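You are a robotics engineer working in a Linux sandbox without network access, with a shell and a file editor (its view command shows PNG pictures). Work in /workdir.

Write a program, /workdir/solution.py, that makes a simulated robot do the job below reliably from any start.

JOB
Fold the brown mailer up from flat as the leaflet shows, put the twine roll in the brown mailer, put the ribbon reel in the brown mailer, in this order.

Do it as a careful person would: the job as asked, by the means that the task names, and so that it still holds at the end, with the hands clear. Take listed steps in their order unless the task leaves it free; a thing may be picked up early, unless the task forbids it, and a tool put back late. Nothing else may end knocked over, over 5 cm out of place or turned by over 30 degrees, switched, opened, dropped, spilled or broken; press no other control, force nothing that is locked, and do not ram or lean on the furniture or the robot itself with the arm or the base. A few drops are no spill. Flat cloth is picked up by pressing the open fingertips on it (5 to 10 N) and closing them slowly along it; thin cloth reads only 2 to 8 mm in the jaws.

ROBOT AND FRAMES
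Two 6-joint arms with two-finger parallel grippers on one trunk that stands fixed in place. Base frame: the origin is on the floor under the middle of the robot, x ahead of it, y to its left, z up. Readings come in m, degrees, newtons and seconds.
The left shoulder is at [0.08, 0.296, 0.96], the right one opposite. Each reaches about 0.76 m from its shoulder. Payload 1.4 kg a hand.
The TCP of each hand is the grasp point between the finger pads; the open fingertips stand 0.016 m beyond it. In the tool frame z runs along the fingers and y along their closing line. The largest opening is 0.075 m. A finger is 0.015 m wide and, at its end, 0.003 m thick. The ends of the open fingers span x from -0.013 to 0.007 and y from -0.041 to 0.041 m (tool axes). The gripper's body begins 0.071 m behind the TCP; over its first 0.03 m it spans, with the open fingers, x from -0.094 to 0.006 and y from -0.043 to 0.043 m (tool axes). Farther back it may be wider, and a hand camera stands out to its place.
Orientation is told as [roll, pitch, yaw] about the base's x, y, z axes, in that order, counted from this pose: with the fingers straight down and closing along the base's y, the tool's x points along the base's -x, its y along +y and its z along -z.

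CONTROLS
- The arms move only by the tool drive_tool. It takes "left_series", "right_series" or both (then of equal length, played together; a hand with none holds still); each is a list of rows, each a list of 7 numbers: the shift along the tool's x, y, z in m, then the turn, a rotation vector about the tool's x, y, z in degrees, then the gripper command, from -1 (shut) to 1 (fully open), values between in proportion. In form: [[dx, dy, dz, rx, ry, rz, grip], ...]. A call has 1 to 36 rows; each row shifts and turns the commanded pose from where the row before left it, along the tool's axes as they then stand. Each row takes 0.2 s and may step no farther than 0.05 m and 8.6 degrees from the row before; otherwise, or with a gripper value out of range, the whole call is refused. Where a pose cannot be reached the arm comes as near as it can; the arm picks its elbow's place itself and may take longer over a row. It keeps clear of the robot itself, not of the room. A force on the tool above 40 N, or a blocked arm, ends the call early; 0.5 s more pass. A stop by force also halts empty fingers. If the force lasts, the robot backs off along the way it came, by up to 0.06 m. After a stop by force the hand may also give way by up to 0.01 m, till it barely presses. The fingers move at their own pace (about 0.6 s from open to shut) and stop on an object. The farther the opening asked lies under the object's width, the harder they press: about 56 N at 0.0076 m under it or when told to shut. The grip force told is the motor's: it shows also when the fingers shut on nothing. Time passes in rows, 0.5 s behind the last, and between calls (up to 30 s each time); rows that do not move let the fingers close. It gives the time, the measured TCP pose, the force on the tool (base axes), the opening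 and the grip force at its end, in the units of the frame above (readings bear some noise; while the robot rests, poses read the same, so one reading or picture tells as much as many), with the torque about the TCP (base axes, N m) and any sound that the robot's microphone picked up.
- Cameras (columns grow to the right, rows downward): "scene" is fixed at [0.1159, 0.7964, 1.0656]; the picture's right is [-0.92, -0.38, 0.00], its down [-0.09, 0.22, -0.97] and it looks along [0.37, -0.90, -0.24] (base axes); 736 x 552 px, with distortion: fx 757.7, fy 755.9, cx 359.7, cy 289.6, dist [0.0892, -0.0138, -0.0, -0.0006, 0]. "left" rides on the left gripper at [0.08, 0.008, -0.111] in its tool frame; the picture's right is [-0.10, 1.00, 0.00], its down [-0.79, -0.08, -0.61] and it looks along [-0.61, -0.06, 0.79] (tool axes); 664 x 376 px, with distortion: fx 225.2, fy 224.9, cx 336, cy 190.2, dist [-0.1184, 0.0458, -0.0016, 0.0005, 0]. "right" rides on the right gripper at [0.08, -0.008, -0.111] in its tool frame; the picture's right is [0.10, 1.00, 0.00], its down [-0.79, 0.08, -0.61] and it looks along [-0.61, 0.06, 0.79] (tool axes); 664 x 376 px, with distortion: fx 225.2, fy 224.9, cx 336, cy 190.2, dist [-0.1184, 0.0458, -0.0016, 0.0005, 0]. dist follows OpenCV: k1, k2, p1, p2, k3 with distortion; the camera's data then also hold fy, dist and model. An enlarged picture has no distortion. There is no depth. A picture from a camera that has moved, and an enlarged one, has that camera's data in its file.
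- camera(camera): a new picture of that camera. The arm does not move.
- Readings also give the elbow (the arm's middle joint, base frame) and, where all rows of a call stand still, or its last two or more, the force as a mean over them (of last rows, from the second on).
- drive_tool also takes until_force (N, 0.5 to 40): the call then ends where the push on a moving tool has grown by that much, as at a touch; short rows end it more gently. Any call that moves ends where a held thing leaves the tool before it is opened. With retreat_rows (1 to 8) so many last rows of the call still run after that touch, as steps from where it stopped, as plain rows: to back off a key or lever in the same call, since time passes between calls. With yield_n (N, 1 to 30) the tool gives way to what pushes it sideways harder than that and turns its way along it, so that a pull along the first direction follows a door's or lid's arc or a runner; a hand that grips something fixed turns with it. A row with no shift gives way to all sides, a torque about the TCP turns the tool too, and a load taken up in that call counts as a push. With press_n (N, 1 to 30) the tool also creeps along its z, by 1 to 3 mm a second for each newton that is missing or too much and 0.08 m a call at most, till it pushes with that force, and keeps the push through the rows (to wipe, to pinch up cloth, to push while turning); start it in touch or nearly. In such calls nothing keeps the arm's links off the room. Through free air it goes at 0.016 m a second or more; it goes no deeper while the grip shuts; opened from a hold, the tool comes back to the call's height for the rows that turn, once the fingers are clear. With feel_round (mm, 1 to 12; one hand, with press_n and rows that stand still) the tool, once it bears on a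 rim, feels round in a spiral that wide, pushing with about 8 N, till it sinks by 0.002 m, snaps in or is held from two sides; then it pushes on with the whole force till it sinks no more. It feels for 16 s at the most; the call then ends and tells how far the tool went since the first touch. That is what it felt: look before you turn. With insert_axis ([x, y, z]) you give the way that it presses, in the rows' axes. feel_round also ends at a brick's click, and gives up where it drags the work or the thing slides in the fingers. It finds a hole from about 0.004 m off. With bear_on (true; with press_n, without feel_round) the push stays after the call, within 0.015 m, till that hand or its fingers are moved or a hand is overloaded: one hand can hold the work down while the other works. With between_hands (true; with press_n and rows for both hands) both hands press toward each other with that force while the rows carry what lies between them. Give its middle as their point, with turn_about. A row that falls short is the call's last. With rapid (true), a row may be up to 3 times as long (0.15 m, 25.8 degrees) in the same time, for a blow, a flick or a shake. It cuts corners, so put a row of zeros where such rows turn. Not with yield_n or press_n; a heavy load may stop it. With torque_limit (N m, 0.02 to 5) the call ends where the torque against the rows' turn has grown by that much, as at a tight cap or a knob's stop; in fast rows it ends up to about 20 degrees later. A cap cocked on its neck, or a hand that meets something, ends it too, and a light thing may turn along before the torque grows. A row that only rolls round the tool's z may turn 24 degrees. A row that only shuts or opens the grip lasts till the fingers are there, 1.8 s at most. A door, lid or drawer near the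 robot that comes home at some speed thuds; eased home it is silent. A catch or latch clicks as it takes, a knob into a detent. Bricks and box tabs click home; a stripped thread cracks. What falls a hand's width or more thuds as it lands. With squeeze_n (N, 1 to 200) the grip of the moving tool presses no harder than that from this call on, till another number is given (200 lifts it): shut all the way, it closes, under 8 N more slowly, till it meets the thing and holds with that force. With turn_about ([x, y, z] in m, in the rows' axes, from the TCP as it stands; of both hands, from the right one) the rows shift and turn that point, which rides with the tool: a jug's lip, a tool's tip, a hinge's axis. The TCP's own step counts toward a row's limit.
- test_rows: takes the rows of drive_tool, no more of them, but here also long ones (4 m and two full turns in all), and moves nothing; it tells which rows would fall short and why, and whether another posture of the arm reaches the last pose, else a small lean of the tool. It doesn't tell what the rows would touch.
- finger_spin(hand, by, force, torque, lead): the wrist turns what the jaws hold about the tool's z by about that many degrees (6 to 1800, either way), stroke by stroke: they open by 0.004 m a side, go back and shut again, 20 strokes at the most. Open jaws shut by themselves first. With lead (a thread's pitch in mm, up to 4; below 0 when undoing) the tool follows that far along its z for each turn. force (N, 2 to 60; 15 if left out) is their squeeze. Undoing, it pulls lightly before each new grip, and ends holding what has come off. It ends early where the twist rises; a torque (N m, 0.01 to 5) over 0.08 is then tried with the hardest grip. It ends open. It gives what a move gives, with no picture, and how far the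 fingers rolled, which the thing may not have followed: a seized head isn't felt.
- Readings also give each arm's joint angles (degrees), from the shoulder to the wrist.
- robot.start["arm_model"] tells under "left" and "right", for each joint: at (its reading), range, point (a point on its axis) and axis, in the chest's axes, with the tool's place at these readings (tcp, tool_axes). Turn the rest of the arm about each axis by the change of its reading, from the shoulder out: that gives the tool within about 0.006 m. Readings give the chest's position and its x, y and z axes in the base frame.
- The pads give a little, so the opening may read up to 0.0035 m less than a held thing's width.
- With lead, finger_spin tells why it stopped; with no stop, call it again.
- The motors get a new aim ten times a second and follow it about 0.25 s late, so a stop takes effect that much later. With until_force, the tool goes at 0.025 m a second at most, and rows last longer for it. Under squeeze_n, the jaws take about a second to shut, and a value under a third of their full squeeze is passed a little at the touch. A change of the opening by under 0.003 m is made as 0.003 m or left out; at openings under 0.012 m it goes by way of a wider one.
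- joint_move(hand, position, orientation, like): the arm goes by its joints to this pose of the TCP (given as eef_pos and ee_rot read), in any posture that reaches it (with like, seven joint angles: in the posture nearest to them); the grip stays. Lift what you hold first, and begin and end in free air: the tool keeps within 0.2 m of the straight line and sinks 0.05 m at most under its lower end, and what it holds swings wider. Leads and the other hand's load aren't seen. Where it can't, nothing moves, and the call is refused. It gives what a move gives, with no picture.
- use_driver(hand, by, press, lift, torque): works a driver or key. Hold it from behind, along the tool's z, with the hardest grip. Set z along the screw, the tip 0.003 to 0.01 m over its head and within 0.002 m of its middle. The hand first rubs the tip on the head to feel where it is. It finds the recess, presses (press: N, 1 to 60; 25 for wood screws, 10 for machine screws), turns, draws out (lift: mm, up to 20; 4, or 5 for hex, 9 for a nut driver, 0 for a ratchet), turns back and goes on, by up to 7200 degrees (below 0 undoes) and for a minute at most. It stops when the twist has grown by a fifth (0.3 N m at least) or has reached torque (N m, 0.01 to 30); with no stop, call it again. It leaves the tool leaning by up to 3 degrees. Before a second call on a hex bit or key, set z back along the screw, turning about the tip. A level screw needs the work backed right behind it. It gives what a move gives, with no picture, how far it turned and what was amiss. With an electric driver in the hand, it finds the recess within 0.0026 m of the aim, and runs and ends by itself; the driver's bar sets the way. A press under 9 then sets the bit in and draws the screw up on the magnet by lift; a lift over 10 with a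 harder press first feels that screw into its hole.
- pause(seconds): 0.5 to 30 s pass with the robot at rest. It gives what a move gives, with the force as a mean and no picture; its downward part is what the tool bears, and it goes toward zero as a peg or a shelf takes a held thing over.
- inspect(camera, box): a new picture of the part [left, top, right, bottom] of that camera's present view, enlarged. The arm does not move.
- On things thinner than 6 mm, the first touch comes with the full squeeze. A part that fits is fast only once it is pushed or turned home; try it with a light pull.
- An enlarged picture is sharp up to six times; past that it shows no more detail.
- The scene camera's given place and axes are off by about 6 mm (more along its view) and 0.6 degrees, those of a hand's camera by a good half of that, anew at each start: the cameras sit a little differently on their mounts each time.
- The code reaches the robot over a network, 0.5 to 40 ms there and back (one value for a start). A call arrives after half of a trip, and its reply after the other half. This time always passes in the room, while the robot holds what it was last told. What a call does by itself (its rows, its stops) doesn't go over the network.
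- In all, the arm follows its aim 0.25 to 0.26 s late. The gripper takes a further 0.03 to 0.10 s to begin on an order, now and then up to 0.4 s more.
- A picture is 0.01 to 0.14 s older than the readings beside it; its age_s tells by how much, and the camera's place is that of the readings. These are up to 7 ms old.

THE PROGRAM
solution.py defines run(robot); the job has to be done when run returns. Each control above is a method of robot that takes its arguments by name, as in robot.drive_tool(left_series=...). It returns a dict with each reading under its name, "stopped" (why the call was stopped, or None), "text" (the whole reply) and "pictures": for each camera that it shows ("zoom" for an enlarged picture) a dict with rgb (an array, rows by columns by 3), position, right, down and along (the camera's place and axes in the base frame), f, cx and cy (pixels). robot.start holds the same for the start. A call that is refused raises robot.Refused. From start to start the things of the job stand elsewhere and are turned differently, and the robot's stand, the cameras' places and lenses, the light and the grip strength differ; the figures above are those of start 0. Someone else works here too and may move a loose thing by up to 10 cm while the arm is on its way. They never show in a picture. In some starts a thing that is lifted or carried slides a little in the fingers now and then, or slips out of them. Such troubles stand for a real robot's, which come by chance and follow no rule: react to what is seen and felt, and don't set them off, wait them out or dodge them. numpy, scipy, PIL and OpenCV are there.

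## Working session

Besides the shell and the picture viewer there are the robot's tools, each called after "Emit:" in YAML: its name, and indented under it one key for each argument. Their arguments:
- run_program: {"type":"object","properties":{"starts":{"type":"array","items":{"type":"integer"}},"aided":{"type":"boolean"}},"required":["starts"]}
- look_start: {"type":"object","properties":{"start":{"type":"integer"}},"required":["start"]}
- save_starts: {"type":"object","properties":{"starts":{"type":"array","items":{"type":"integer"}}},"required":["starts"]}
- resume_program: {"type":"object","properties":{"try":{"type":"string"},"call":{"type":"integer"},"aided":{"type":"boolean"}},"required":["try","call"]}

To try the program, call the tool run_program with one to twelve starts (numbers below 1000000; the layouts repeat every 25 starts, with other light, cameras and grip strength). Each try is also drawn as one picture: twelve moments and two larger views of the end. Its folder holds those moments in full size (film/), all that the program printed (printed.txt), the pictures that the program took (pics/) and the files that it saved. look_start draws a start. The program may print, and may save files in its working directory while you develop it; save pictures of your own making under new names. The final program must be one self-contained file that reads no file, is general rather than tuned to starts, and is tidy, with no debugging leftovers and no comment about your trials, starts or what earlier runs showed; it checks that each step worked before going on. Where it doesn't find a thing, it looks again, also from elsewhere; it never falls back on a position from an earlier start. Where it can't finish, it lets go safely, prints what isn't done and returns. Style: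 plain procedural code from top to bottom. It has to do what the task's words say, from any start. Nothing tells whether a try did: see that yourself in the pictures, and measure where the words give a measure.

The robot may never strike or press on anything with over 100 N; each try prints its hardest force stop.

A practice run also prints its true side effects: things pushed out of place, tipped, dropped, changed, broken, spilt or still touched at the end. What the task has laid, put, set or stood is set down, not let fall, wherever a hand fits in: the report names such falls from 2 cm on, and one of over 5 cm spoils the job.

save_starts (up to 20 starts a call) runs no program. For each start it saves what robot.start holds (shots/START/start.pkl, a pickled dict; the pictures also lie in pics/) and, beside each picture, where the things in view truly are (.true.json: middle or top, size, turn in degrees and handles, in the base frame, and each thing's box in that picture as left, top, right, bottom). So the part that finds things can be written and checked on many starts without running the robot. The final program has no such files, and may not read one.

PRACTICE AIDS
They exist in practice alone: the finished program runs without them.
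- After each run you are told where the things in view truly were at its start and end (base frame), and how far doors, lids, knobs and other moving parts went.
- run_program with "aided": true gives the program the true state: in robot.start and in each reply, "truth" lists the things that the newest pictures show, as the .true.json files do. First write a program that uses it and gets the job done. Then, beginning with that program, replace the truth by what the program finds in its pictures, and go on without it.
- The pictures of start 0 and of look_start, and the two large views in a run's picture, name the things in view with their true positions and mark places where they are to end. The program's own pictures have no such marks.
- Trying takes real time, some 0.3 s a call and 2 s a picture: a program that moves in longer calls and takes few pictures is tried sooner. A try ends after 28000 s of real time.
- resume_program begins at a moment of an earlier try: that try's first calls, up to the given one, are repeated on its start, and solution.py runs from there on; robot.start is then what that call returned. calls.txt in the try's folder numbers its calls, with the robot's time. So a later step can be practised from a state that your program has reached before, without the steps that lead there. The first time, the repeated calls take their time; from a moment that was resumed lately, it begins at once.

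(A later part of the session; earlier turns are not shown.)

```bash
cd /workdir; cat src/d_fold.py
```

```text
# ---------------------------------------------------------------- hands on the mailer

FLAPS = {'front': (0, -51.5, 0, 52.5), 'back': (0, 51.5, 180, 53), 'tuck': (0, 204.5, 180, 45.2),
         'right inner': (148.2, 0, 90, 51), 'left inner': (-148.2, 0, -90, 51),
         'right outer': (88.2, 0, 90, 53), 'left outer': (-88.2, 0, -90, 53), 'floor': (0, 0, 90, 0)}
TIP = (-4, 0, 16)


def frame(flap, X=None):
    """Axes on the table under a flap's crease: x along the crease, y away from the flap.
    The floor's stand under its middle, with x toward the lid."""
    R, t = X or S['X']
    u, v, turn, _ = FLAPS[flap]
    return R @ rot(z=turn), t + R @ A(u, v, 0) / 1000


def tool_pose(F, place, R, tip=TIP):
    R = F[0] @ R
    return F[1] + (F[0] @ A(*place) - R @ A(*tip)) / 1000, R


def aim(h, F, place, R, tip=TIP, opening=None, push=None):
    """The waypoint that brings a point of the hand to a place in the frame F (both in mm)."""
    p, R = tool_pose(F, place, R, tip)
    if sys._getframe(2).f_code.co_name not in ('ease', '<genexpr>') and inverse(h, p, R)[1] < 0: print('  !! reach', h, np.round(inverse(h, p, R)[0]), np.round(p, 2))  # DEV
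    force = None if push is None else F[0] @ A(*push)
    return (*command(h, p, R, force, p + R @ A(*tip) / 1000), opening)


def tip_place(h, F, tip=TIP):
    p, R = true_pose(h)
    return F[0].T @ ((p - F[1]) * 1000 + R @ A(*tip))


def toe(lean):
    """The lowest point along the fingertip's width."""
    return np.interp(lean, (-6, 6), (-10, 1))


def margin(h, F, poses):
    return min(inverse(h, *tool_pose(F, place, R))[1] for place, R in poses)


def natural(h, F, places, tilt):
    """The tool's axes with this tilt in which these places are easiest to reach."""
    options = [(stance(0, tilt, lean, flip), lean) for lean in (0, 10, 20) for flip in (False, True)]
    return max(options, key=lambda o: min(margin(h, F, [(place, o[0]) for place in places]), 10) - o[1] / 10)[0]


def hover(h, flap, place, R, *guesses, height=0.86):
    """Look at the mailer from above a flap, and follow it if it has moved."""
    for _ in range(3):
        approach(h, aim(h, frame(flap), place, R, opening=75), height)
        if observe(h, *guesses) < 0.012:
            break


def hold(h, F, place, R, press=20):
    """Pin the mailer's floor with the closed fingertips."""
    x, y = place
    off = aim(h, F, A(x, y, 3) - R[:, 2] * 75 / -R[2, 2], R, opening=0)
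    approach(h, off)
    go(h, aim(h, F, (x, y, 12), R), step=0.02, still=1)
    go(h, aim(h, F, (x, y, 3), R, push=(0, 0, -3)), step=0.004)
    pin(h, aim(h, F, (x, y, 3), R, push=(0, 0, -press)), aim(h, F, (x, y, 3), R), aim(h, F, (x, y, 10), R), off)
    rep('hold', h, F)  # DEV


# ---------------------------------------------------------------- starting a crease, moving the mailer

def crack_point(h, flap, grasp, z, tilt, opening, press=0.):
    """The waypoint that sets the inner finger on the card behind a crease, the outer one being at the flap's edge."""
    along, lean, flip = grasp
    return aim(h, frame(flap), (along, 70.5 - FLAPS[flap][3], z), stance(0, tilt, lean, flip),
               (toe(lean), (1 - 2 * flip) * (opening / 2 + 1.5), 16), push=(0, 0, -press))


def crack(h, flap, grasp, press, squeeze):
    """One finger pins the card behind a crease while the other squeezes the flap's edge up."""
    def point(*args):
        return crack_point(h, flap, grasp, *args)

    go(h, point(45, 3.5, 75), point(12, 3.5, 75), still=1)
    go(h, point(3, 3.5, 75, 3), step=0.004)
    bear_down(h, point(3, 3.5, 75, press))
    rep('  press', h, frame(flap), (toe(grasp[1]), (1 - 2 * grasp[2]) * 39, 16))  # DEV
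    set_grip(h, 0, squeeze_n=squeeze, still=1)
    w = width(h)
    if w > 40:
        go(h, *[point(3, -t, w - 0.1 * t, press) for t in np.linspace(-3.5, 29, 8)[1:]], step=0.05)
        rep(f'  top {w:.1f} {width(h):.1f}', h, frame(flap), (toe(grasp[1]), (1 - 2 * grasp[2]) * w / 2, 16))  # DEV
        go(h, point(3, -29, w - 3, 6)[:2] + (75,), still=1)
    go(h, point(40, -10, 75)[:2] + (75,), point(80, 0, 75))
    rep(f'cracked {w:.1f}')  # DEV


def grasps(*places):
    """Ways to stand over a flap: the place along its crease, the lean and which way round."""
    return [(along, lean, flip) for along in places for lean in (0, 12, 25) for flip in (0, 1)]


FRONT_GRASPS = grasps(-30, 30, -60, 60)


def choose_crack(h, flap, options):
    """The grasp with which the flap is easiest to crack."""
    def ease(grasp):
        poses = (100, 0, 75), (3, 3.5, 75, 20), (3, -29, 55, 20)
        spare = min(inverse(h, *crack_point(h, flap, grasp, *pose)[:2])[1] for pose in poses)
        return min(spare, 12) + spare / 20 - grasp[1] / 5 - abs(grasp[0]) / 60

    print('ajar', flap, max(options, key=ease), round(max(map(ease, options))))  # DEV
    return max(options, key=ease)


def set_ajar(h, flap, grasp, wanted):
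    """Crack a flap's crease until the flap stays up by this angle."""
    for attempt in range(6):
        hover(h, flap, (grasp[0], -20, 85), stance(0, 0, *grasp[1:]))
        angle = adopt(flap)
        if angle > wanted - 2 * max(attempt - 2, 0):
            return
        if attempt < 5:
            crack(h, flap, grasp, *((20, 15) if attempt < 2 else (24, 18)))
            S['folds'][flap] = max(angle, 0) + 9
    raise Stuck(f'the {flap} flap does not come up')


def on_table(place):
    return np.eye(3), A(*place[:2], TABLE)


def route(X, goal, steps=8):
    """Poses from one place to another, drawn back where the blank would brush the leaflet."""
    gap, turn, way = distance_to(S['leaflet']), wrap(yaw_of(goal) - yaw_of(X)), []
    for share in np.linspace(0, 1, steps + 1)[1:]:
        x, y, _ = X[1] + share * (goal[1] - X[1])
        for back in np.arange(0, 0.05, 0.004):
            pose = flat_pose(x - back, y, yaw_of(X) + share * turn)
            if gap[cell(np.vstack(footprint(pose, S['folds'])))].min() > 0.015:
                break
        way.append(pose)
    return way


def at_station(goal):
    return np.linalg.norm(S['X'][1] - goal[1]) < 0.025 and abs(wrap(yaw_of(S['X']) - yaw_of(goal))) < 6


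def under(X, spot):
    return on_table(X[1] + X[0] @ spot)


def plan_slide(way):
    """How many steps of the way both hands can slide the blank, and each one's spot on it and its axes for that."""
    plans = []
    for line in range(-40, 41, 10):
        poses = [X for X in [S['X']] + way if abs(line + wrap(yaw_of(X) - yaw_of(S['X']))) < 42]
        choice = {}
        for h in HANDS:
            spot, options = A(0, 0.015, 0) - SIDE[h] * 0.095 * S['X'][0].T @ A(-sin(line), cos(line), 0), []
            for tilt, lean in ((0, 0), (5, 12), (10, 25), (20, 35), (28, 42)):
                R, count = stance(0, SIDE[h] * tilt, lean), 0
                stroke = [((0, 0, 85), R), ((0, 0, -40), R)]
                while count < len(poses) and margin(h, under(poses[count], spot), stroke) > 6:
                    count += 1
                options.append((count - lean / 30, count, (spot, R)))
            choice[h] = max(options, key=lambda option: option[0])
        merits, counts, _ = zip(*choice.values())
        plans.append((min(merits) + sum(merits) / 100 - abs(line) / 100, min(counts) - 1,
                      {h: choice[h][2] for h in HANDS}))
    return max(plans, key=lambda plan: plan[0])[1:]


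def slide(goal, press=12):
    """Press the fingertips of both hands on the flat blank and slide it toward a pose."""
    steps, spots = plan_slide(route(S['X'], goal))
    print('slide', steps, [(np.round(spot[:2] * 1000), np.round(R[:, 2], 2)) for spot, R in spots.values()])  # DEV
    if steps < 1:
        raise Stuck('the mailer is out of reach')

    def tips(X):
        return {h: under(X, spots[h][0])[1] for h in HANDS}

    def bear(stops, z, force=0., opening=0, **options):
        """Through stops, each with both tips' places and the places that they are drawn toward."""
        return drive({h: [aim(h, on_table(at[h]), (0, 0, z), spots[h][1], opening=opening,
                              push=force * (0.45 * unit(toward[h] - at[h]) - A(0, 0, 1))) for at, toward in stops]
                      for h in HANDS}, **options)

    for h in HANDS:
        approach(h, aim(h, under(S['X'], spots[h][0]), (0, 0, 85), spots[h][1], opening=75), 0.825)
    if observe('left' if S['X'][1][1] > 0 else 'right') > 0.02:
        return [retire(h) for h in HANDS]
    way = [tips(X) for X in [S['X']] + route(S['X'], goal, 24)]
    ahead = way[1:] + [{h: 2 * way[-1][h] - way[-2][h] for h in HANDS}]
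    stops = list(zip(way, ahead))[:3 * steps + 1]
    bear([(way[0], way[0])], 12, step=0.02, still=1)
    bear([(way[0], way[0])], 3, 3, step=0.005)
    for force in (0.6 * press, press):
        bear([(way[0], way[0])], 3, force, step=0.012, still=1)
    rep('  pressed', 'left', on_table(way[0]['left'])); rep('  ', 'right', on_table(way[0]['right']))  # DEV
    bear(stops[:1], 3, press, step=0.012)
    bear(stops[1:], 3, press, step=0.05, still=3)
    rep('  slid', 'left', on_table(stops[-1][0]['left'])); rep('  ', 'right', on_table(stops[-1][0]['right']))  # DEV
    now = {h: A(*tip_place(h, on_table((0, 0)))[:2] / 1000, TABLE) for h in HANDS}
    across, before = now['left'] - now['right'], way[0]['left'] - way[0]['right']
    R = rot(z=np.degrees(np.arctan2(across[1], across[0]) - np.arctan2(before[1], before[0]))) @ S['X'][0]
    S['X'] = R, (now['left'] + now['right']) / 2 - R @ A(0, 0.015, 0)
    bear([(now, now)], 3, press, step=0.012)
    bear([(now, now)], 10, step=0.012)
    bear([(now, now)], 85, opening=75)
    rep('  lifted')  # DEV
    observe('left' if S['X'][1][1] > 0 else 'right')


def slide_to(goal):
    for _ in range(8):
        if at_station(goal):
            return
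        slide(goal)
    raise Stuck('the mailer could not be slid to where both hands reach it')


def pinch(h, along, lean, flip):
    """Close the fingers on the front wall as it stands, which brings it upright. Gives the tips' height on it."""
    F, length, angle = frame('front'), FLAPS['front'][3], S['folds']['front']
    depth = min(26, length * sin(angle) - 1.5)
    z, edge = 1.5 + length * sin(angle) - depth, -length * cos(angle)
    face = edge + depth * cos(angle) / sin(angle)
    R, tip, gap = stance(0, 0, lean, flip), (toe(lean), 0, 16), min(abs(face - edge) + 30, 75)

    def point(y, z, opening, **more):
        return aim(h, F, (along, y, z), R, tip, opening, **more)

    middle, height = (edge + face) / 2, length + 1.5 - depth
    go(h, point(middle, 80, gap), point(middle, z + 10, gap), still=1)
    go(h, point(middle, z, gap, push=(0, 0, -2 * (z < 5))), step=0.005, still=1)
    rep('  around', h, F, tip)  # DEV
    for opening in np.arange(gap - 10, 11.9, -5):
        a = max(min(angle, 180 - angle), np.degrees(np.arctan2(depth + 3, opening)))
        y = middle if a <= angle or angle > 90 else opening / 2 - length * cos(a)
        step = point(y, 1.5 + length * sin(a) - depth, opening, push=(0, 0, -2 * (angle < 60)))
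        go(h, step, step=0.008, squeeze_n=30)
    go(h, *[step[:2] + (0,)] * 2, point(0, height, 0, push=(0, 0, -1.5)), step=0.008, still=1)
    set_grip(h, 0, squeeze_n=200, still=1)
    rep(f'pinched {width(h):.1f}', h, F, tip)  # DEV
    return height


def drag(h, grasp, way):
    """Pinch the front wall and draw the mailer through these poses."""
    along, lean, flip = grasp
    R, tip, before = stance(0, 0, lean, flip), (toe(lean), 0, 16), S['folds']['front']
    height = pinch(h, *grasp)
    if 1 < width(h) < 5:
        go(h, *[aim(h, frame('front', X), (along, 0, height), R, tip, push=(0, 0, -1.5)) for X in way],
           step=0.012, turn=4, still=2)
        S['X'] = min(way, key=lambda X: np.linalg.norm(tip_place(h, frame('front', X), tip)[:2] - (along, 0))
                     + np.linalg.norm(rotvec((X[0] @ R).T @ true_pose(h)[1])))
        S['folds']['front'] = max(before, 45)
        rep(f'dragged {width(h):.1f}', h, frame('front'))  # DEV
    F, rest = frame('front'), S['folds']['front']
    y = -(height + 52) / 2 * cos(rest)
    go(h, aim(h, F, (along, y, max(12, height * sin(rest))), R, tip, 50), step=0.012, still=1)
    go(h, aim(h, F, (along, y, 85), R, tip))
    rep('let go')  # DEV
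    hover(h, 'front', (along, -20, 85), R)
    adopt('front')


def choose_grasp(hands, way):
    """The hand and its grasp on the front wall that take the mailer farthest along the way, and how far that is."""
    options = []
    for h in hands:
        for grasp in FRONT_GRASPS:
            along, lean, flip = grasp
            R, spare = stance(0, 0, lean, flip), []
            for X in [S['X']] + way:
                spare.append(margin(h, frame('front', X), [((along, -25, 110), R), ((along, -25, 0), R)]))
                if spare[-1] < 4:
                    spare.pop()
                    break
            if spare:
                ease = 4 * len(spare) + min(*spare, 15) - lean / 5 - abs(along) / 15
                options.append((ease, h, grasp, len(spare) - 1))
    if not options:
        raise Stuck('the front wall is out of reach')
    return max(options)[1:]


def move_mailer(hands, goal):
    """Draw the mailer to a pose by its front wall, in as many grasps as it takes."""
    for _ in range(6):
        h, grasp, steps = choose_grasp(hands, route(S['X'], goal))
        print('grasp', h, grasp, steps)  # DEV
        retire(OTHER[h])
        planned = S['X']
        hover(h, 'front', (grasp[0], -20, 85), stance(0, 0, *grasp[1:]))
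        if np.linalg.norm(S['X'][1] - planned[1]) < 0.02:
            drag(h, grasp, route(S['X'], goal)[:max(steps, 1)])
        if at_station(goal) and S['folds']['front'] > 30:
            return retire(h)
    raise Stuck('the mailer could not be moved to where both hands reach it')


# ---------------------------------------------------------------- the front and back walls

def wall_point(h, F, along, R, angle, force=1., radius=40, down=0.):
    """The waypoint of a fingertip that pushes a wall up from outside."""
    normal = A(0, sin(angle), cos(angle))
    place = A(along, -radius * cos(angle), 1.5 + radius * sin(angle)) - 3 * normal
    return aim(h, F, place, R, push=normal * force * (0.033 * angle + 0.8) * 40 / radius + down * A(0, 0.4, -0.92))


def bear_on_wall(h, F, along, R):
    """Press the overfolded front wall farther down. Its ears stand on the side flaps; they may give, but not fold."""
    def press(force):
        go(h, wall_point(h, F, along, R, 142, 0, down=force), step=0.012, still=3)
        fine(f'  force {force}', h, F)  # DEV
        return reading(h)[0][2]

    for force in (12, 17, 21):
        level = press(force)
    for _ in range(8):
        wait(3)
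        if reading(h)[0][2] < level - 0.0015:
            force -= 4
            level = press(force)
    fine('  waited', h, F)  # DEV
    go(h, wall_point(h, F, along, R, 142, 1.5), step=0.012)


def overfold(h, flap, along, R, start):
    """Bend a wall well past upright, hold it there and let it come back slowly."""
    F = frame(flap)
    go(h, *[wall_point(h, F, along, R, a) for a in (*np.arange(start, 135, 15), 140)],
       wall_point(h, F, along, R, 142, 1.5), step=0.008)
    rep('  over', h, F)  # DEV
    if flap == 'front':
        bear_on_wall(h, F, along, R)
    else:
        wait(25)
    go(h, *[wall_point(h, F, along, R, a, max(0, (a - 90) / 60)) for a in range(135, 60, -10)], step=0.008)
    go(h, aim(h, F, (along, -70, 60), R))
    fine('raised', h, F)  # DEV


def slip_under(h, F, flap, along, edge, R):
    """Run the closed fingertips along the table, in under the raised edge of a flap."""
    z = np.clip(0.4 * FLAPS[flap][3] * sin(S['folds'][flap]), 4, 8)
    approach(h, aim(h, F, (along, edge - 27, 40), R, opening=0))
    go(h, aim(h, F, (along, edge - 17, z + 8), R), still=1)
    go(h, aim(h, F, (along, edge - 14, z), R), step=0.004)
    go(h, aim(h, F, (along, edge + 10, z + 1), R), step=0.01)
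    rep('  under', h, F)  # DEV


def raise_front(h):
    for _ in range(3):
        along = -26 * np.sign(frame('front')[0][0, 0])
        set_ajar(h, 'front', choose_crack(h, 'front', grasps(along, 2 * along)), 15)
        F, angle = frame('front'), S['folds']['front']
        retire(h)
        hold(OTHER[h], F, (along, 65), natural(OTHER[h], F, [(along, 65, 3), (along, 110, 120)], -35))
        R = natural(h, F, [(along, -80, 50), (along, 30, 25)], 48)
        slip_under(h, F, 'front', along, -52.5, R)
        overfold(h, 'front', along, R, max(angle, 25))
        unpin(OTHER[h])
        S['folds'].update({'front': 85, 'left front ear': -10, 'right front ear': -10})
        hover(h, 'front', (along, -90, 85), natural(h, F, [(along, -90, 120)], 0), {'front': angle})
        if adopt('front') > 66:
            return retire(h)
    raise Stuck('the front wall does not stay up')


def raise_back(h):
    """Slide a fingertip under the tuck flap, swing the lid up with the back wall, and bend that past upright.
    The tip draws outward as it lifts: pushed toward the crease, the lid would bend instead of the wall."""
    for _ in range(3):
        before = dict(S['folds'])
        if before.get('back', 0) < 25:
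            set_ajar(h, 'tuck', choose_crack(h, 'tuck', grasps(0, -20, 20)), 14)
        F = frame('back')
        hold(OTHER[h], F, (0, 54), natural(OTHER[h], F, [(0, 54, 3), (0, 100, 120)], -32))
        R = natural(h, F, [(0, -225, 40), (0, -200, 150), (0, 25, 170), (0, 35, 30)], 55)
        slip_under(h, F, 'tuck', 0, -198, R)
        go(h, aim(h, F, (0, -172, 20), R), aim(h, F, (0, -157, 30), R), step=0.01)
        rep('  low', h, F)  # DEV
        for angle, radius in ((22, 163), (36, 168), (52, 171), (68, 171), (84, 169), (98, 166), (92, 135), (88, 95),
                              (90, 50)):
            go(h, wall_point(h, F, 0, R, angle, 1, radius), step=0.015)
            rep(f'  swing {angle} {radius}', h, F)  # DEV
        overfold(h, 'back', 0, R, 100)
        go(h, aim(h, F, (0, -200, 90), R))
        retire(h)
        unpin(OTHER[h])
        S['folds'].update(back=76, lid=-8)
        hover(OTHER[h], 'front', (0, -60, 100), natural(OTHER[h], frame('front'), [(0, -60, 120)], 0),
              {'back': 50}, {'back': before.get('back', 0), 'lid': 0}, {'back': 3, 'lid': 85})
        if adopt('back', 'lid', 'tuck') > 60:
            return
        retire(OTHER[h])
        if S['folds']['lid'] > 40:
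            break
    raise Stuck('the back wall does not stay up')
```

```bash
cd /workdir; cat src/d_side.py
```

```text
# ---------------------------------------------------------------- the ears

def look_at_side(h, *guesses):
    hover(h, h + ' outer', (-15 * SIDE[h], -75, 95), stance(0, 0, 25, h == 'left'), *guesses)


def fold_ear(h, ear):
    """Push the front or back ear well round with a fingertip from the side, so that it rests square to its wall."""
    F, s = frame('floor'), SIDE[h]
    end, goal, R = (1, 157, stance(0, 50 * s, 40)) if ear == 'back' else (-1, 141, stance(0, 48 * s, 12))

    def point(a, force=0.):
        push = force * (0.3 + a / 110) * A(-end * cos(a), s * sin(a), 0)
        return aim(h, F, (end * (54 - 36 * sin(a)), -s * (85 + 36 * cos(a)), 24), R, push=push)

    approach(h, aim(h, F, (end * 88 + 5, -s * 171, 64), R, opening=0), 0.81)
    go(h, aim(h, F, (end * 88 + 5, -s * 121, 24), R), step=0.015)
    go(h, *[point(a, 1) for a in (0, 30, 60, 90, 110, 128)], step=0.008)
    rep('  ear 128', h, F)  # DEV
    order = goal - 8
    for _ in range(3):
        go(h, point(order, 1), step=0.006, still=1)
        x, y, _ = tip_place(h, F)
        short = goal - np.degrees(np.arctan2(54 - end * x, -s * y - 85))
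        rep(f'  ear {order:.0f} short {short:.0f}', h, F)  # DEV
        if short < 2:
            break
        order += min(short, 10)
    wait(10)
    if ear == 'back':
        go(h, aim(h, F, tip_place(h, F) - 75 * R[:, 2], R), step=0.008)
    else:
        go(h, *[point(a) for a in (130, 105, 80, 55)], step=0.008)
    go(h, aim(h, F, (-30, -s * 165, 70), R))
    S['folds'][f'{h} {ear} ear'] = 92
    rep(f'{h} {ear} ear', h, F)  # DEV


def fold_ears(h):
    hold(OTHER[h], frame('floor'), (-4, 34 * SIDE[h]), stance(0, -17 * SIDE[h], 33))
    look_at_side(h)
    ears = ['back', 'front']
    for _ in range(3):
        for ear in ears:
            fold_ear(h, ear)
        look_at_side(h)
        ears = [ear for ear in ears if sticks_out(h, ear)]
        if not ears:
            return
    raise Stuck(f'the {h} {ears[0]} ear does not stay in')


def straighten_front(h):
    """Push the front wall, which the ears have drawn outward, upright again: the ears of a leaning wall stand so
    high that the side wall cannot close over them."""
    look_at_side(h)
    F, s = frame('floor'), SIDE[h]
    R = stance(0, 55 * s, 8)
    approach(h, aim(h, F, (-90, -s * 150, 55), R, opening=0), 0.81)
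    go(h, aim(h, F, (-90, -s * 72, 34), R), step=0.02)
    for force in (1.5, 2.5, 4):
        go(h, aim(h, F, (-56, -s * 72, 34), R, push=(force, 0, 0)), step=0.008, still=1)
        fine(f'  upright {force}', h, F)  # DEV
        if tip_place(h, F)[0] > -57:
            break
    go(h, aim(h, F, (-82, -s * 72, 34), R), step=0.004)
    go(h, aim(h, F, (-90, -s * 150, 70), R))
    fine('straight', h, F)  # DEV


def ear_grip(h, wall, off, opening, force=0.):
    """The waypoint of jaws astride a back ear, or drawn off it, when the back wall stands at this angle."""
    R = stance(0, 0, wall - 46)
    place = A(51.5 + 24 * cos(wall) - 28.5 * sin(wall), -85 * SIDE[h], 1.5 + 24 * sin(wall) + 28.5 * cos(wall))
    return aim(h, frame('floor'), place - off * R[:, 2], R, (1, 0, 16), opening, (0, 0, -force))


def pin_ear(h, start, wall):
    """Swing the back wall by the ear that the hand holds, and pin the mailer through the ear's lower edge."""
    S['pins'].pop(h, None)
    go(h, ear_grip(h, start, 0, 0), step=0.012)
    go(h, *[ear_grip(h, a, 0, 0, 2) for a in np.linspace(start, wall, 5)[1:]], step=0.005, turn=3, still=1)
    rep('  swung', h, frame('floor'), (1, 0, 16))  # DEV
    pin(h, ear_grip(h, wall, 0, 0, 17), ear_grip(h, wall, 0, 0), ear_grip(h, wall, 0, 34), ear_grip(h, wall, 70, 34))
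    rep(f'clamp w{width(h):.1f}', h, frame('floor'), (1, 0, 16))  # DEV
    S['folds']['back'], S['ear held at'] = 86, wall


def clamp_ear(h):
    """Pinch a back ear and hold the back wall almost upright by it."""
    for _ in range(3):
        look_at_side(h)
        approach(h, ear_grip(h, 66, 70, 44))
        go(h, ear_grip(h, 66, 0, 44), step=0.012, still=1)
        rep('  around', h, frame('floor'), (1, 0, 16))  # DEV
        go(h, ear_grip(h, 66, 0, 10), step=0.003)
        go(h, ear_grip(h, 66, 0, 0), squeeze_n=200, still=3)
        rep(f'  on ear w{width(h):.1f}', h, frame('floor'), (1, 0, 16))  # DEV
        if 1 < width(h) < 5:
            return pin_ear(h, 66, 88)
        go(h, ear_grip(h, 66, 0, 44), ear_grip(h, 66, 70, 44))
    raise Stuck(f'the {h} back ear is not caught')


def trim_back(h):
    """Set the back wall right. Leaning in, it pinches the inner wall; leaning out, it lifts its ear against it."""
    if 'ear held at' in S and abs(S['seen']['back'] - 87) > 1.5:
        pin_ear(h, S['ear held at'], S['ear held at'] - 4 * np.sign(S['seen']['back'] - 87))


# ---------------------------------------------------------------- the side walls

LEAN = 33


def side_point(h, y, z, tilt, opening, *push):
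    """The waypoint that brings the tip of the outer finger to a place beside a side wall."""
    flip = h == 'left'
    return aim(h, frame(h + ' outer'), (-7 * SIDE[h], y, z), stance(0, tilt, LEAN, flip),
               (1, (2 * flip - 1) * opening / 2, 16), opening, (0, *push) if push else None)


def outer_tip(h):
    """Where the tip of the outer finger is, across the side wall's crease and above the table."""
    return tip_place(h, frame(h + ' outer'), (1, -SIDE[h] * width(h) / 2, 16))[1:]


def side_way(h, *points):
    for args in points:
        go(h, side_point(h, *args), step=0.006, turn=4)
        rep(f'  {args[:2]} w{width(h):.0f} {outer_tip(h).round()}')  # DEV


def roll_top(h):
    """Slide the jaws over the inner wall and the wall's narrow top, and bend the crease behind that."""
    F, flip, along = frame(h + ' outer'), h == 'left', -10 * SIDE[h]
    approach(h, side_point(h, -130, 50, 52, 36), 0.82)
    go(h, side_point(h, -127, 14, 52, 36), still=1)
    go(h, side_point(h, -122, 6, 52, 36), step=0.004, still=1)
    z = 6 + np.clip(6 - outer_tip(h)[1], -3, 3) * 0.7
    side_way(h, (-101, z, 52, 36), (-96, 24, 52, 36, 0, 0.7), (-76, 32, 50, 30, 0.6, 0.6))

    def point(outer, tilt, opening, depth, force):
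        crease = A(along, -53.1 * cos(outer), 1.5 + 53.1 * sin(outer))
        place = crease - depth * A(0, -sin(tilt), cos(tilt)) - 1.5 * A(0, cos(tilt), sin(tilt))
        tip = 1, -SIDE[h] * max(opening, 3) / 2, 16
        return aim(h, F, place, stance(0, tilt, LEAN, flip), tip, opening, force * A(0, sin(outer), cos(outer)))

    def depth_now():
        p = tip_place(h, F, (1, -SIDE[h] * (width(h) / 2 - 1.5), 16))
        return 53.1 - np.hypot(p[1], p[2] - 1.5)

    depth = 4
    for opening in (24, 14, 14):
        go(h, point(32, 50, opening, depth, 1), step=0.006, still=1)
        rep(f'  deep w{width(h):.1f} d{depth_now():.1f} x{depth:.1f}')  # DEV
        depth += np.clip(0.8 * (2 - depth_now()), -4, 4) * (opening < 20)
    go(h, point(32, 50, 0, depth, 0), squeeze_n=18, still=2)
    rep(f'  clamped w{width(h):.1f} d{depth_now():.1f}', h, F, (1, 0, 16))  # DEV
    for outer, tilt, force in ((22, 48, 2), (10, 45, 5), (6, 32, 6), (5, 18, 7), (4, 4, 7), (3, -8, 7), (3, -16, 7)):
        go(h, point(outer, tilt, 0, 2, -force), step=0.008, turn=4)
        rep(f'  roll {outer} {tilt} w{width(h):.1f}', h, F, (1, 0, 16))  # DEV
    wait(4)
    go(h, point(5, -8, 0, 0, -1), point(25, -8, 0, 0, 1), point(42, -8, 0, 0, 1.5), step=0.008, still=3)
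    rep(f'  lifted w{width(h):.1f}', h, F, (1, 0, 16))  # DEV
    go(h, point(28, 0, 0, 0, 0), step=0.008)
    go(h, aim(h, F, (along, -47, 38), stance(0, 0, LEAN, flip), (1, 0, 16), 34), step=0.008, still=1)
    go(h, aim(h, F, (2 * along, -47, 100), stance(0, 0, LEAN, flip), (1, 0, 16), 34), step=0.02)
    S['folds'].update(side_state(h, 14, 52, 15))
    rep('top', h, F)  # DEV


def wall_grip(h, z, opening, force=0.):
    """The waypoint of jaws that stand astride a side wall. Higher up they stand farther from the lid."""
    along = -SIDE[h] * (7 + 0.4 * max(z - 25, 0))
    return aim(h, frame(h + ' outer'), (along, 3.5, z), stance(0, 0, LEAN, h == 'left'), (1, 0, 16), opening,
               (0, 0, -force))


def shut_wall(h):
    """Squeeze a doubled wall shut, no harder than it takes: a hard squeeze sets the tab beyond the slot.
    The tab drags on the floor, so the jaws let up now and then."""
    for squeezes in [(7, 12, 25, 45)] + 5 * [(12, 25, 45)]:
        for squeeze in squeezes:
            go(h, wall_grip(h, 24, 0, 1), step=0.005, still=4, squeeze_n=squeeze)
            fine(f'  shut {squeeze} w{width(h):.1f}', h, frame(h + ' outer'), (1, 0, 16))  # DEV
            if width(h) < (10.4 if squeeze < 45 else 11.5):
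                return
        set_grip(h, width(h) + 6, still=2)
        fine(f'  let up w{width(h):.1f}')  # DEV


def stroke_down(h):
    """Take a shut wall lightly and let the jaws slide down it, which draws its tab into the slot."""
    clicks = S['clicks']
    for squeeze in (3, 3, 4, 5):
        if width(h) > 10.4 or S['last'][h + '_grip_force'] > 9:
            set_grip(h, 14, still=2)
            set_grip(h, 0, squeeze_n=squeeze, still=5)
            fine(f'  eased w{width(h):.1f} g{S["last"][h + "_grip_force"]:.0f}')  # DEV
    for force in (9, 15):
        if S['clicks'] == clicks:
            go(h, wall_grip(h, 12, 0, force), step=0.01, still=2, squeeze_n=4)
            fine(f'  down {force} w{width(h):.1f} g{S["last"][h + "_grip_force"]:.0f}', h, frame(h + ' outer'), (1, 0, 16))  # DEV
    go(h, wall_grip(h, 12, 0), step=0.012, still=1)


def raise_side(h, reach):
    """Lift the outer wall with one finger, to this far beyond its crease, and turn the inner wall in with the other.
    False if the jaws jam on them."""
    z = np.clip(S['seen'][h + ' outer'] / 3, 5, 12)
    go(h, side_point(h, -85, 62, 50, 75), side_point(h, -70, 22, 50, 75), still=1)
    side_way(h, (-62, z, 50, 75), (-50, z, 50, 75), (-44, 17, 50, 75, 0.5, 0.5), (-36, 28, 53, 75, 1.2, 1),
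             (-22, 37, 58, 75, 2.3, 1))
    extra = np.zeros(2)
    for z, tilt, opening, inward, down in ((39, 58, 75, 2.2, 0), (38, 56, 52, 2, 0), (37, 38, 44, 1.4, 0.5),
                                           (36, 19, 35, 0.9, 1.3), (34, 0, 27, 0.6, 2), (25, 0, 26, 0.6, 3.5)):
        side_way(h, (reach, z, tilt, opening, inward + extra[0], extra[1] - down))
        extra += np.clip(0.12 * (A(reach, z) - outer_tip(h)), -0.6, 0.6)
        if opening == 44 and width(h) > 52:
            side_way(h, (reach, 38, 50, 75), (-22, 42, 50, 75), (-60, 45, 50, 75), (-85, 62, 50, 75))
            return False
    return True


def latch(h):
    """With the jaws astride a doubled wall, draw its tab home, and let go."""
    clicks = S['clicks']
    for attempt in range(4):
        if attempt:
            go(h, wall_grip(h, 12, 16), still=2)
            go(h, wall_grip(h, 26, 16), step=0.005, still=1)
            fine('  again', h, frame(h + ' outer'), (1, 0, 16))  # DEV
        shut_wall(h)
        if width(h) < 6.5:
            break
        if S['clicks'] == clicks:
            stroke_down(h)
        if S['clicks'] > clicks:
            break
    go(h, wall_grip(h, 16, 32), still=2)
    go(h, wall_grip(h, 25, 32), wall_grip(h, 90, 32), step=0.015)
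    rep(f'closed {S["clicks"] - clicks}')  # DEV


def seat(h):
    """Lay the closed fingers across the top of a side wall and press its tab down into the slot."""
    F, R = frame(h + ' outer'), stance(0, 55, 28, h == 'left')

    def point(z, force=0.):
        return aim(h, F, (-8 * SIDE[h], 19, z), R, (1, 0, 16), 0, (0, 0, -force))

    go(h, point(90), point(66), still=1)
    go(h, point(54, 2), step=0.005)
    rep('  on top', h, F, (1, 0, 16))  # DEV
    for force in (8, 16):
        go(h, point(53, force), step=0.01, still=2)
        fine(f'  seat {force}', h, F, (1, 0, 16))  # DEV
    go(h, point(54), step=0.012)
    go(h, point(90))


def side_state(h, outer, top, inner):
    return {h + ' outer': outer, h + ' top': top, h + ' inner': inner}


def stands(h):
    """Look whether a side wall that was shut has stayed up."""
    S['folds'].update(side_state(h, 90, 85, 95))
    look_at_side(h, side_state(h, 53, 45, 65), side_state(h, 45, 50, 25), side_state(h, 14, 52, 20))
    if S['seen'][h + ' outer'] < 75:
        adopt(h + ' outer', h + ' top', h + ' inner')
    return S['seen'][h + ' outer'] >= 75


def close_side(h, up):
    """Shut a side wall, which may be up already, until its tab clicks. Tells whether it did."""
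    clicks = S['clicks']
    for attempt in range(5):
        if attempt or S['seen']['back'] > 90.5:
            trim_back(OTHER[h])
            up = stands(h)
        if up:
            go(h, wall_grip(h, 90, 36))
            go(h, wall_grip(h, 26, 36), step=0.015, still=1)
        if up or raise_side(h, (3 if 'ear held at' in S else -2) + attempt):
            latch(h)
        up = stands(h)
        if up:
            seat(h)
            rep('seated')  # DEV
            if S['clicks'] > clicks:
                return True
    if not up:
        raise Stuck(f'the tab of the {h} wall is not in its slot')
    return False


def fold_side(h):
    look_at_side(h)
    roll_top(h)
    look_at_side(h)
    return close_side(h, False)


def clamp_wall(h):
    """Pinch a finished side wall, which keeps its ears in place, and pin the mailer through it."""
    go(h, wall_grip(h, 90, 34))
    go(h, wall_grip(h, 25, 34), wall_grip(h, 14, 34), step=0.015, still=1)
    go(h, wall_grip(h, 14, 0), squeeze_n=40, still=3)
    pin(h, wall_grip(h, 12, 0, 18), wall_grip(h, 14, 0), wall_grip(h, 14, 32), wall_grip(h, 90, 32))
    rep(f'clamp wall w{width(h):.1f}', h, frame(h + ' outer'))  # DEV


def fold_ends():
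    """Both ends: the ears in, the outer walls up, the inner walls rolled over them."""
    fold_ears('right')
    retire('right')
    unpin('left')
    fold_ears('left')
    mark('ears')  # DEV
    clamp_ear('left')
    unpin('right')
    mark('clamped')  # DEV
    straighten_front('right')
    latched = {'right': fold_side('right')}
    clamp_wall('right')
    unpin('left')
    del S['ear held at']
    mark('right')  # DEV
    latched['left'] = fold_side('left')
    if not latched['right']:
        clamp_wall('left')
        unpin('right')
        latched['right'] = close_side('right', stands('right'))
    let_go()
    for h in HANDS:
        if not latched[h]:
            print(f'The {h} wall stands, but its tab was not heard to click.')
    fine('ends')  # DEV
    mark('left')  # DEV
```

```bash
cd /workdir; cat src/e_job.py; cat mk.sh final.sh
```

```text
# ---------------------------------------------------------------- carrying the two things

CARRY = {'twine roll': dict(hand='left', height=24, lean=40, place=(8, 36), entry=14),
         'ribbon reel': dict(hand='right', height=11, lean=31, place=(-6, -27), entry=8)}
PAD = (-4, 0, 10)


def carry_point(name, F, place, lean, opening=None):
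    """The waypoint at which the middle of the thing's foot is at this place."""
    return aim(CARRY[name]['hand'], F, A(*place) + A(0, 0, CARRY[name]['height']), stance(0, 0, lean), PAD, opening)


def above(lean):
    return A(-60 * sin(lean), 0, 60 + 60 * cos(lean))


def carry_margin(name, place, lean):
    """The degrees to spare for taking a thing at a place. With its elbow folded far, the arm meets the trunk."""
    postures = [inverse(CARRY[name]['hand'], *tool_pose(on_table(place), point, stance(0, 0, lean)))
                for point in ((0, 0, 10), above(lean) + A(0, 0, 20))]
    return min(min(spare, 152 - q[2]) for q, spare in postures)


def plan_carry(name, place):
    """The lean with which a thing is carried farthest toward a place, and where that ends."""
    start, options = S['at'][name], []
    for lean in (0, 8, 15, 20, 25, 30, 36, 42):
        for share in (1, 0.7, 0.4):
            stop = start + share * (place - start)
            spare = min(carry_margin(name, p, lean) for p in (start, stop))
            options.append((100 * min(spare, 4) + 50 * share + min(spare, 12) - abs(lean - 15) / 10, lean, stop))
    return max(options, key=lambda option: option[0])[1:]


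def holding(name):
    return 35 < width(CARRY[name]['hand']) < 62


def sight(name, lean):
    """Look at a thing from above, or search for it. Tells how far it stands from where it was thought to be."""
    h, before = CARRY[name]['hand'], S['at'][name]
    approach(h, carry_point(name, on_table(before), above(lean), lean, 75), 0.83)
    score, S['at'][name] = spot(prepare(look(h)), name, before)
    print('sight', name, round(score, 2), S['at'][name] * 1000, titem(name))  # DEV
    if score > 0.72:
        return np.linalg.norm(S['at'][name] - before)
    retire(h)
    if not find_thing(name):
        raise Stuck(f'the {name} is not found')
    return np.inf


def pick(name, lean):
    """One try at taking a thing into the fingers, with a last look just before they go round it."""
    h = CARRY[name]['hand']
    if sight(name, lean) > 0.02:
        return False
    F = on_table(S['at'][name])
    go(h, carry_point(name, F, (-8, 0, 45), lean))
    score, place = spot(prepare(look(h)), name, S['at'][name])
    print('  low', round(score, 2), place * 1000, titem(name))  # DEV
    if score > 0.75 and np.linalg.norm(place - S['at'][name]) > 0.008:
        S['at'][name] = place
        return False
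    if go(h, carry_point(name, F, (0, 0, 0), lean), step=0.012, still=1):
        set_grip(h, 0, squeeze_n=15, still=4)
        rep(f'gripped {name} w{width(h):.1f} {titem(name)}', h, F, PAD)  # DEV
        if holding(name):
            return True
    release(name, lean)
    return False


def release(name, lean):
    """Open the fingers and lift them off, noting the place between them as the thing's."""
    h = CARRY[name]['hand']
    x, y, z = tip_place(h, on_table((0, 0)), PAD)
    S['at'][name] = A(x, y) / 1000
    set_grip(h, 75, still=3)
    go(h, carry_point(name, on_table(S['at'][name]), (-8, 0, max(z, 55)), lean), step=0.015)


def set_aside(name, place):
    h = CARRY[name]['hand']
    for _ in range(8):
        lean, stop = plan_carry(name, place)
        print('  hop', lean, stop)  # DEV
        if not pick(name, lean):
            continue
        F = on_table(stop)
        if go(h, carry_point(name, on_table(S['at'][name]), (0, 0, 17), lean), carry_point(name, F, (0, 0, 17), lean),
              step=0.02):
            go(h, carry_point(name, F, (0, 0, -2), lean), step=0.006, still=1)
        release(name, lean)
        sight(name, lean)
        if np.linalg.norm(S['at'][name] - place) < 0.015:
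            return retire(h)
    raise Stuck(f'the {name} could not be set aside')


def make_room(now, *later):
    """Set aside whichever thing stands within the first outlines, if possible where the later ones miss it too."""
    near, back, right, left = S['edges']
    gaps = [distance_to(area(shapes)) for shapes in (now, *later)]
    x, y = GRID[..., 0], GRID[..., 1]
    for name, other in zip(THINGS, list(THINGS)[::-1]):
        if gaps[0][cell(S['at'][name])] > 0.04:
            continue
        free = (x > near + 0.05) & (x < back - 0.03) & (y > right + 0.05) & (y < left - 0.05)
        free &= (distance_to(S['leaflet']) > 0.06) & (np.linalg.norm(GRID - S['at'][other], axis=2) > 0.13)
        cost = np.linalg.norm(GRID - S['at'][name], axis=2) + 100 * np.maximum(0.05 - gaps[0], 0)
        cost += sum(0.3 * (gap < 0.048) + 5 * np.maximum(0.056 - gap, 0) for gap in gaps)
        place = next((p for p in GRID[free][np.argsort(cost[free])][:3000:5]
                      if max(carry_margin(name, p, lean) for lean in (15, 30)) > 8), S['at'][name])
        print('aside', name, S['at'][name], place, [round(float(g[cell(place)]), 3) for g in gaps])  # DEV
        if np.linalg.norm(place - S['at'][name]) > 0.02:
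            set_aside(name, place)


def seen_inside(pic, name):
    """Whether a thing's bright round top shows in the mailer: the twine roll's with its reddish core, the reel's
    with its dark hole."""
    (R, t), (radius, height, _) = S['X'], THINGS[name]
    rim = A(*[(u, v, 54) for u in np.linspace(-76, 76, 7) for v in (-48, 0, 48)]) / 1000 @ R.T + t
    opening = cv2.fillConvexPoly(np.zeros_like(pic['robot']), cv2.convexHull(pixels(pic, rim)), 1, shift=3)
    tops = A(*[(u, v, 1000 * (height + THICK)) for u in range(-56, 57, 2) for v in range(-28, 29, 2)]) / 1000 @ R.T + t
    rings = tops[:, None] + radius * A(0.08, 0.4, 0.8, 1.2)[:, None, None, None] * RING
    q = project(pic, rings.reshape(-1, 3)).reshape(*rings.shape[:3], 2)
    red, light = sample(pic['red'], q), np.log(sample(pic['light'], q) + 3)
    seen = sample(opening * (1 - pic['robot']), q) > 0.5
    if name == 'twine roll':
        core = ramp(red[0].mean(1)[:, None] - red[1], 0.01, 0.04)
    else:
        core = ramp(light[1] - light[0].mean(1)[:, None], 0.15, 0.4)
    edge = ramp(light[2] - light[3], 0.03, 0.15)
    score = np.prod([np.sum(sign * valid, 1) / np.maximum(np.sum(valid, 1), 10)
                     for sign, valid in ((core, seen[1]), (edge, seen[2] & seen[3]))], 0)
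    keep(pic); print('inside', name, score.max().round(2))  # DEV
    return score.max() > 0.72


def is_inside(name):
    """Look into the mailer from the front, and from its sides if need be."""
    h = CARRY[name]['hand']
    for y in (0, 50, -50):
        approach(h, aim(h, frame('floor'), (-40, y, 140), stance(0, 0, 30), opening=75))
        if seen_inside(look(h), name):
            return True
    return False


def put_in(name):
    """Carry a thing low to the mailer's side, lift it over the wall and set it down on the floor."""
    h, lean, (x, y), entry = (CARRY[name][key] for key in ('hand', 'lean', 'place', 'entry'))
    beside = -190 * SIDE[h]
    for _ in range(8):
        look_at_side(h)
        F = frame('floor')
        if carry_margin(name, S['at'][name], lean) < 3:
            set_aside(name, (F[1] + F[0] @ A(10, 1.2 * beside, 0) / 1000)[:2])
        if not (pick(name, lean) or carry_margin(name, S['at'][name], lean) > 3 and pick(name, lean)):
            continue
        carried = go(h, carry_point(name, on_table(S['at'][name]), (0, 0, 17), lean),
                     carry_point(name, F, (x - entry, beside, 17), lean), step=0.025)
        carried = carried and go(h, carry_point(name, F, (x - entry, beside, 72), lean),
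                                 carry_point(name, F, (x - entry, y, 72), lean), step=0.02, still=1)
        rep(f'over box w{width(h):.1f} {titem(name)}', h, F, PAD)  # DEV
        if carried and holding(name):
            if go(h, carry_point(name, F, (x - entry / 2, y, 30), lean), carry_point(name, F, (x, y, 10), lean),
                  step=0.01):
                go(h, carry_point(name, F, (x, y, 1), lean), step=0.004, still=1)
            rep(f'set down w{width(h):.1f} {titem(name)}', h, F, PAD)  # DEV
            set_grip(h, 2000 * THINGS[name][0] + 8, still=3)
            go(h, carry_point(name, F, (x - entry, y, 45), lean), carry_point(name, F, (x - entry - 10, y, 85), lean),
               step=0.012)
            rep(f'put {titem(name)}')  # DEV
        else:
            release(name, lean)
        if abs(tip_place(h, F)[1]) < 130 and is_inside(name):
            return retire(h)
    raise Stuck(f'the {name} does not stay in the fingers')


# ---------------------------------------------------------------- the job

def patch(X, u, v0, v1):
    """A rectangle on the table in the axes of the mailer at X, in mm."""
    return A((-u, v0, 0), (u, v0, 0), (u, v1, 0), (-u, v1, 0)) / 1000 @ X[0].T + X[1]


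def sweep(X, goal, folds):
    """What the mailer and the hand that draws it pass over."""
    return [shape for pose in [X] + route(X, goal) for shape in footprint(pose, folds) + [patch(pose, 100, -135, -50)]]


def get_ready():
    """Calibrate, find the things, and choose where the mailer is to lie: first crosswise, then facing the robot."""
    for h in HANDS:
        jump(h, *home(h))
    if not any(calibrate() for _ in range(3)):
        raise Stuck('the flat mailer is not seen well enough')
    tX()  # DEV
    pics = []
    for h in HANDS:
        pics += [overview(h, *view) for view in OVERVIEWS[:2]]
        retire(h)
    for name in THINGS:
        if not find_thing(name, pics):
            raise Stuck(f'the {name} is not found')
    survey(pics)
    near, back, right, left = S['edges']
    x = min(np.clip(near + 0.15, 0.39, 0.46), max(back - 0.225, 0.38))
    if abs(yaw_of(S['X'])) < 90:
        S['crosswise'], S['front hand'] = flat_pose(x, min(0.02, left - 0.38), 0), 'right'
    else:
        S['crosswise'], S['front hand'] = flat_pose(x, max(-0.02, right + 0.28), 180), 'left'
    S['facing'] = flat_pose(max(x, 0.44), np.clip((right + left) / 2, -0.02, 0.02), -90)
    print('edges', np.round(S['edges'], 3), S['X'][1], round(yaw_of(S['X'])), S['crosswise'][1], S['facing'][1])  # DEV


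def fold_mailer():
    crosswise, facing, h = S['crosswise'], S['facing'], S['front hand']
    for_walls = [patch(crosswise, 120, -240, 430)] + footprint(crosswise, {})
    for_walls += sweep(crosswise, facing, {'front': 80, 'back': 70})
    for_sides = [patch(facing, 330, -140, 110), patch(facing, 150, 0, 400), patch(facing, 700, -400, -55)]

    make_room([shape for X in [S['X']] + route(S['X'], crosswise) for shape in footprint(X, {})], for_walls, for_sides)
    mark('room')  # DEV
    slide_to(crosswise)
    for hand in HANDS:
        retire(hand)
    make_room(for_walls, for_sides)
    mark('station')  # DEV
    raise_front(h)
    mark('front')  # DEV
    raise_back(OTHER[h])
    mark('back')  # DEV
    move_mailer([h], facing)
    make_room(for_sides)
    mark('turned')  # DEV

    for h in ('right', 'left'):
        retire(OTHER[h])
        set_ajar(h, h + ' inner', (-12 * SIDE[h], 25, h == 'left'), 13)
    mark('ajar')  # DEV
    fold_ends()


def run(robot):
    setup(robot)
    S['robot'] = Count(robot)  # DEV
    to_do = ['fold the mailer'] + [f'put the {name} in the mailer' for name in THINGS]
    try:
        get_ready()
        mark('ready')  # DEV
        fold_mailer()
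        to_do.pop(0)
        for name in THINGS:
            put_in(name)
            to_do.pop(0)
            mark(name[:5])  # DEV
        print('The mailer is folded, with the twine roll and the ribbon reel in it.')
    except (Stuck, robot.Refused, ValueError) as why:
        let_go()
        print(f'Stopped, because {why}. Not done: {", ".join(to_do)}.')
#!/bin/bash
cat /workdir/src/[a-x]_*.py $1 > /workdir/solution.py
#!/bin/bash
cat /workdir/src/[a-w]_*.py | grep -v '# DEV' > /workdir/solution.py
```

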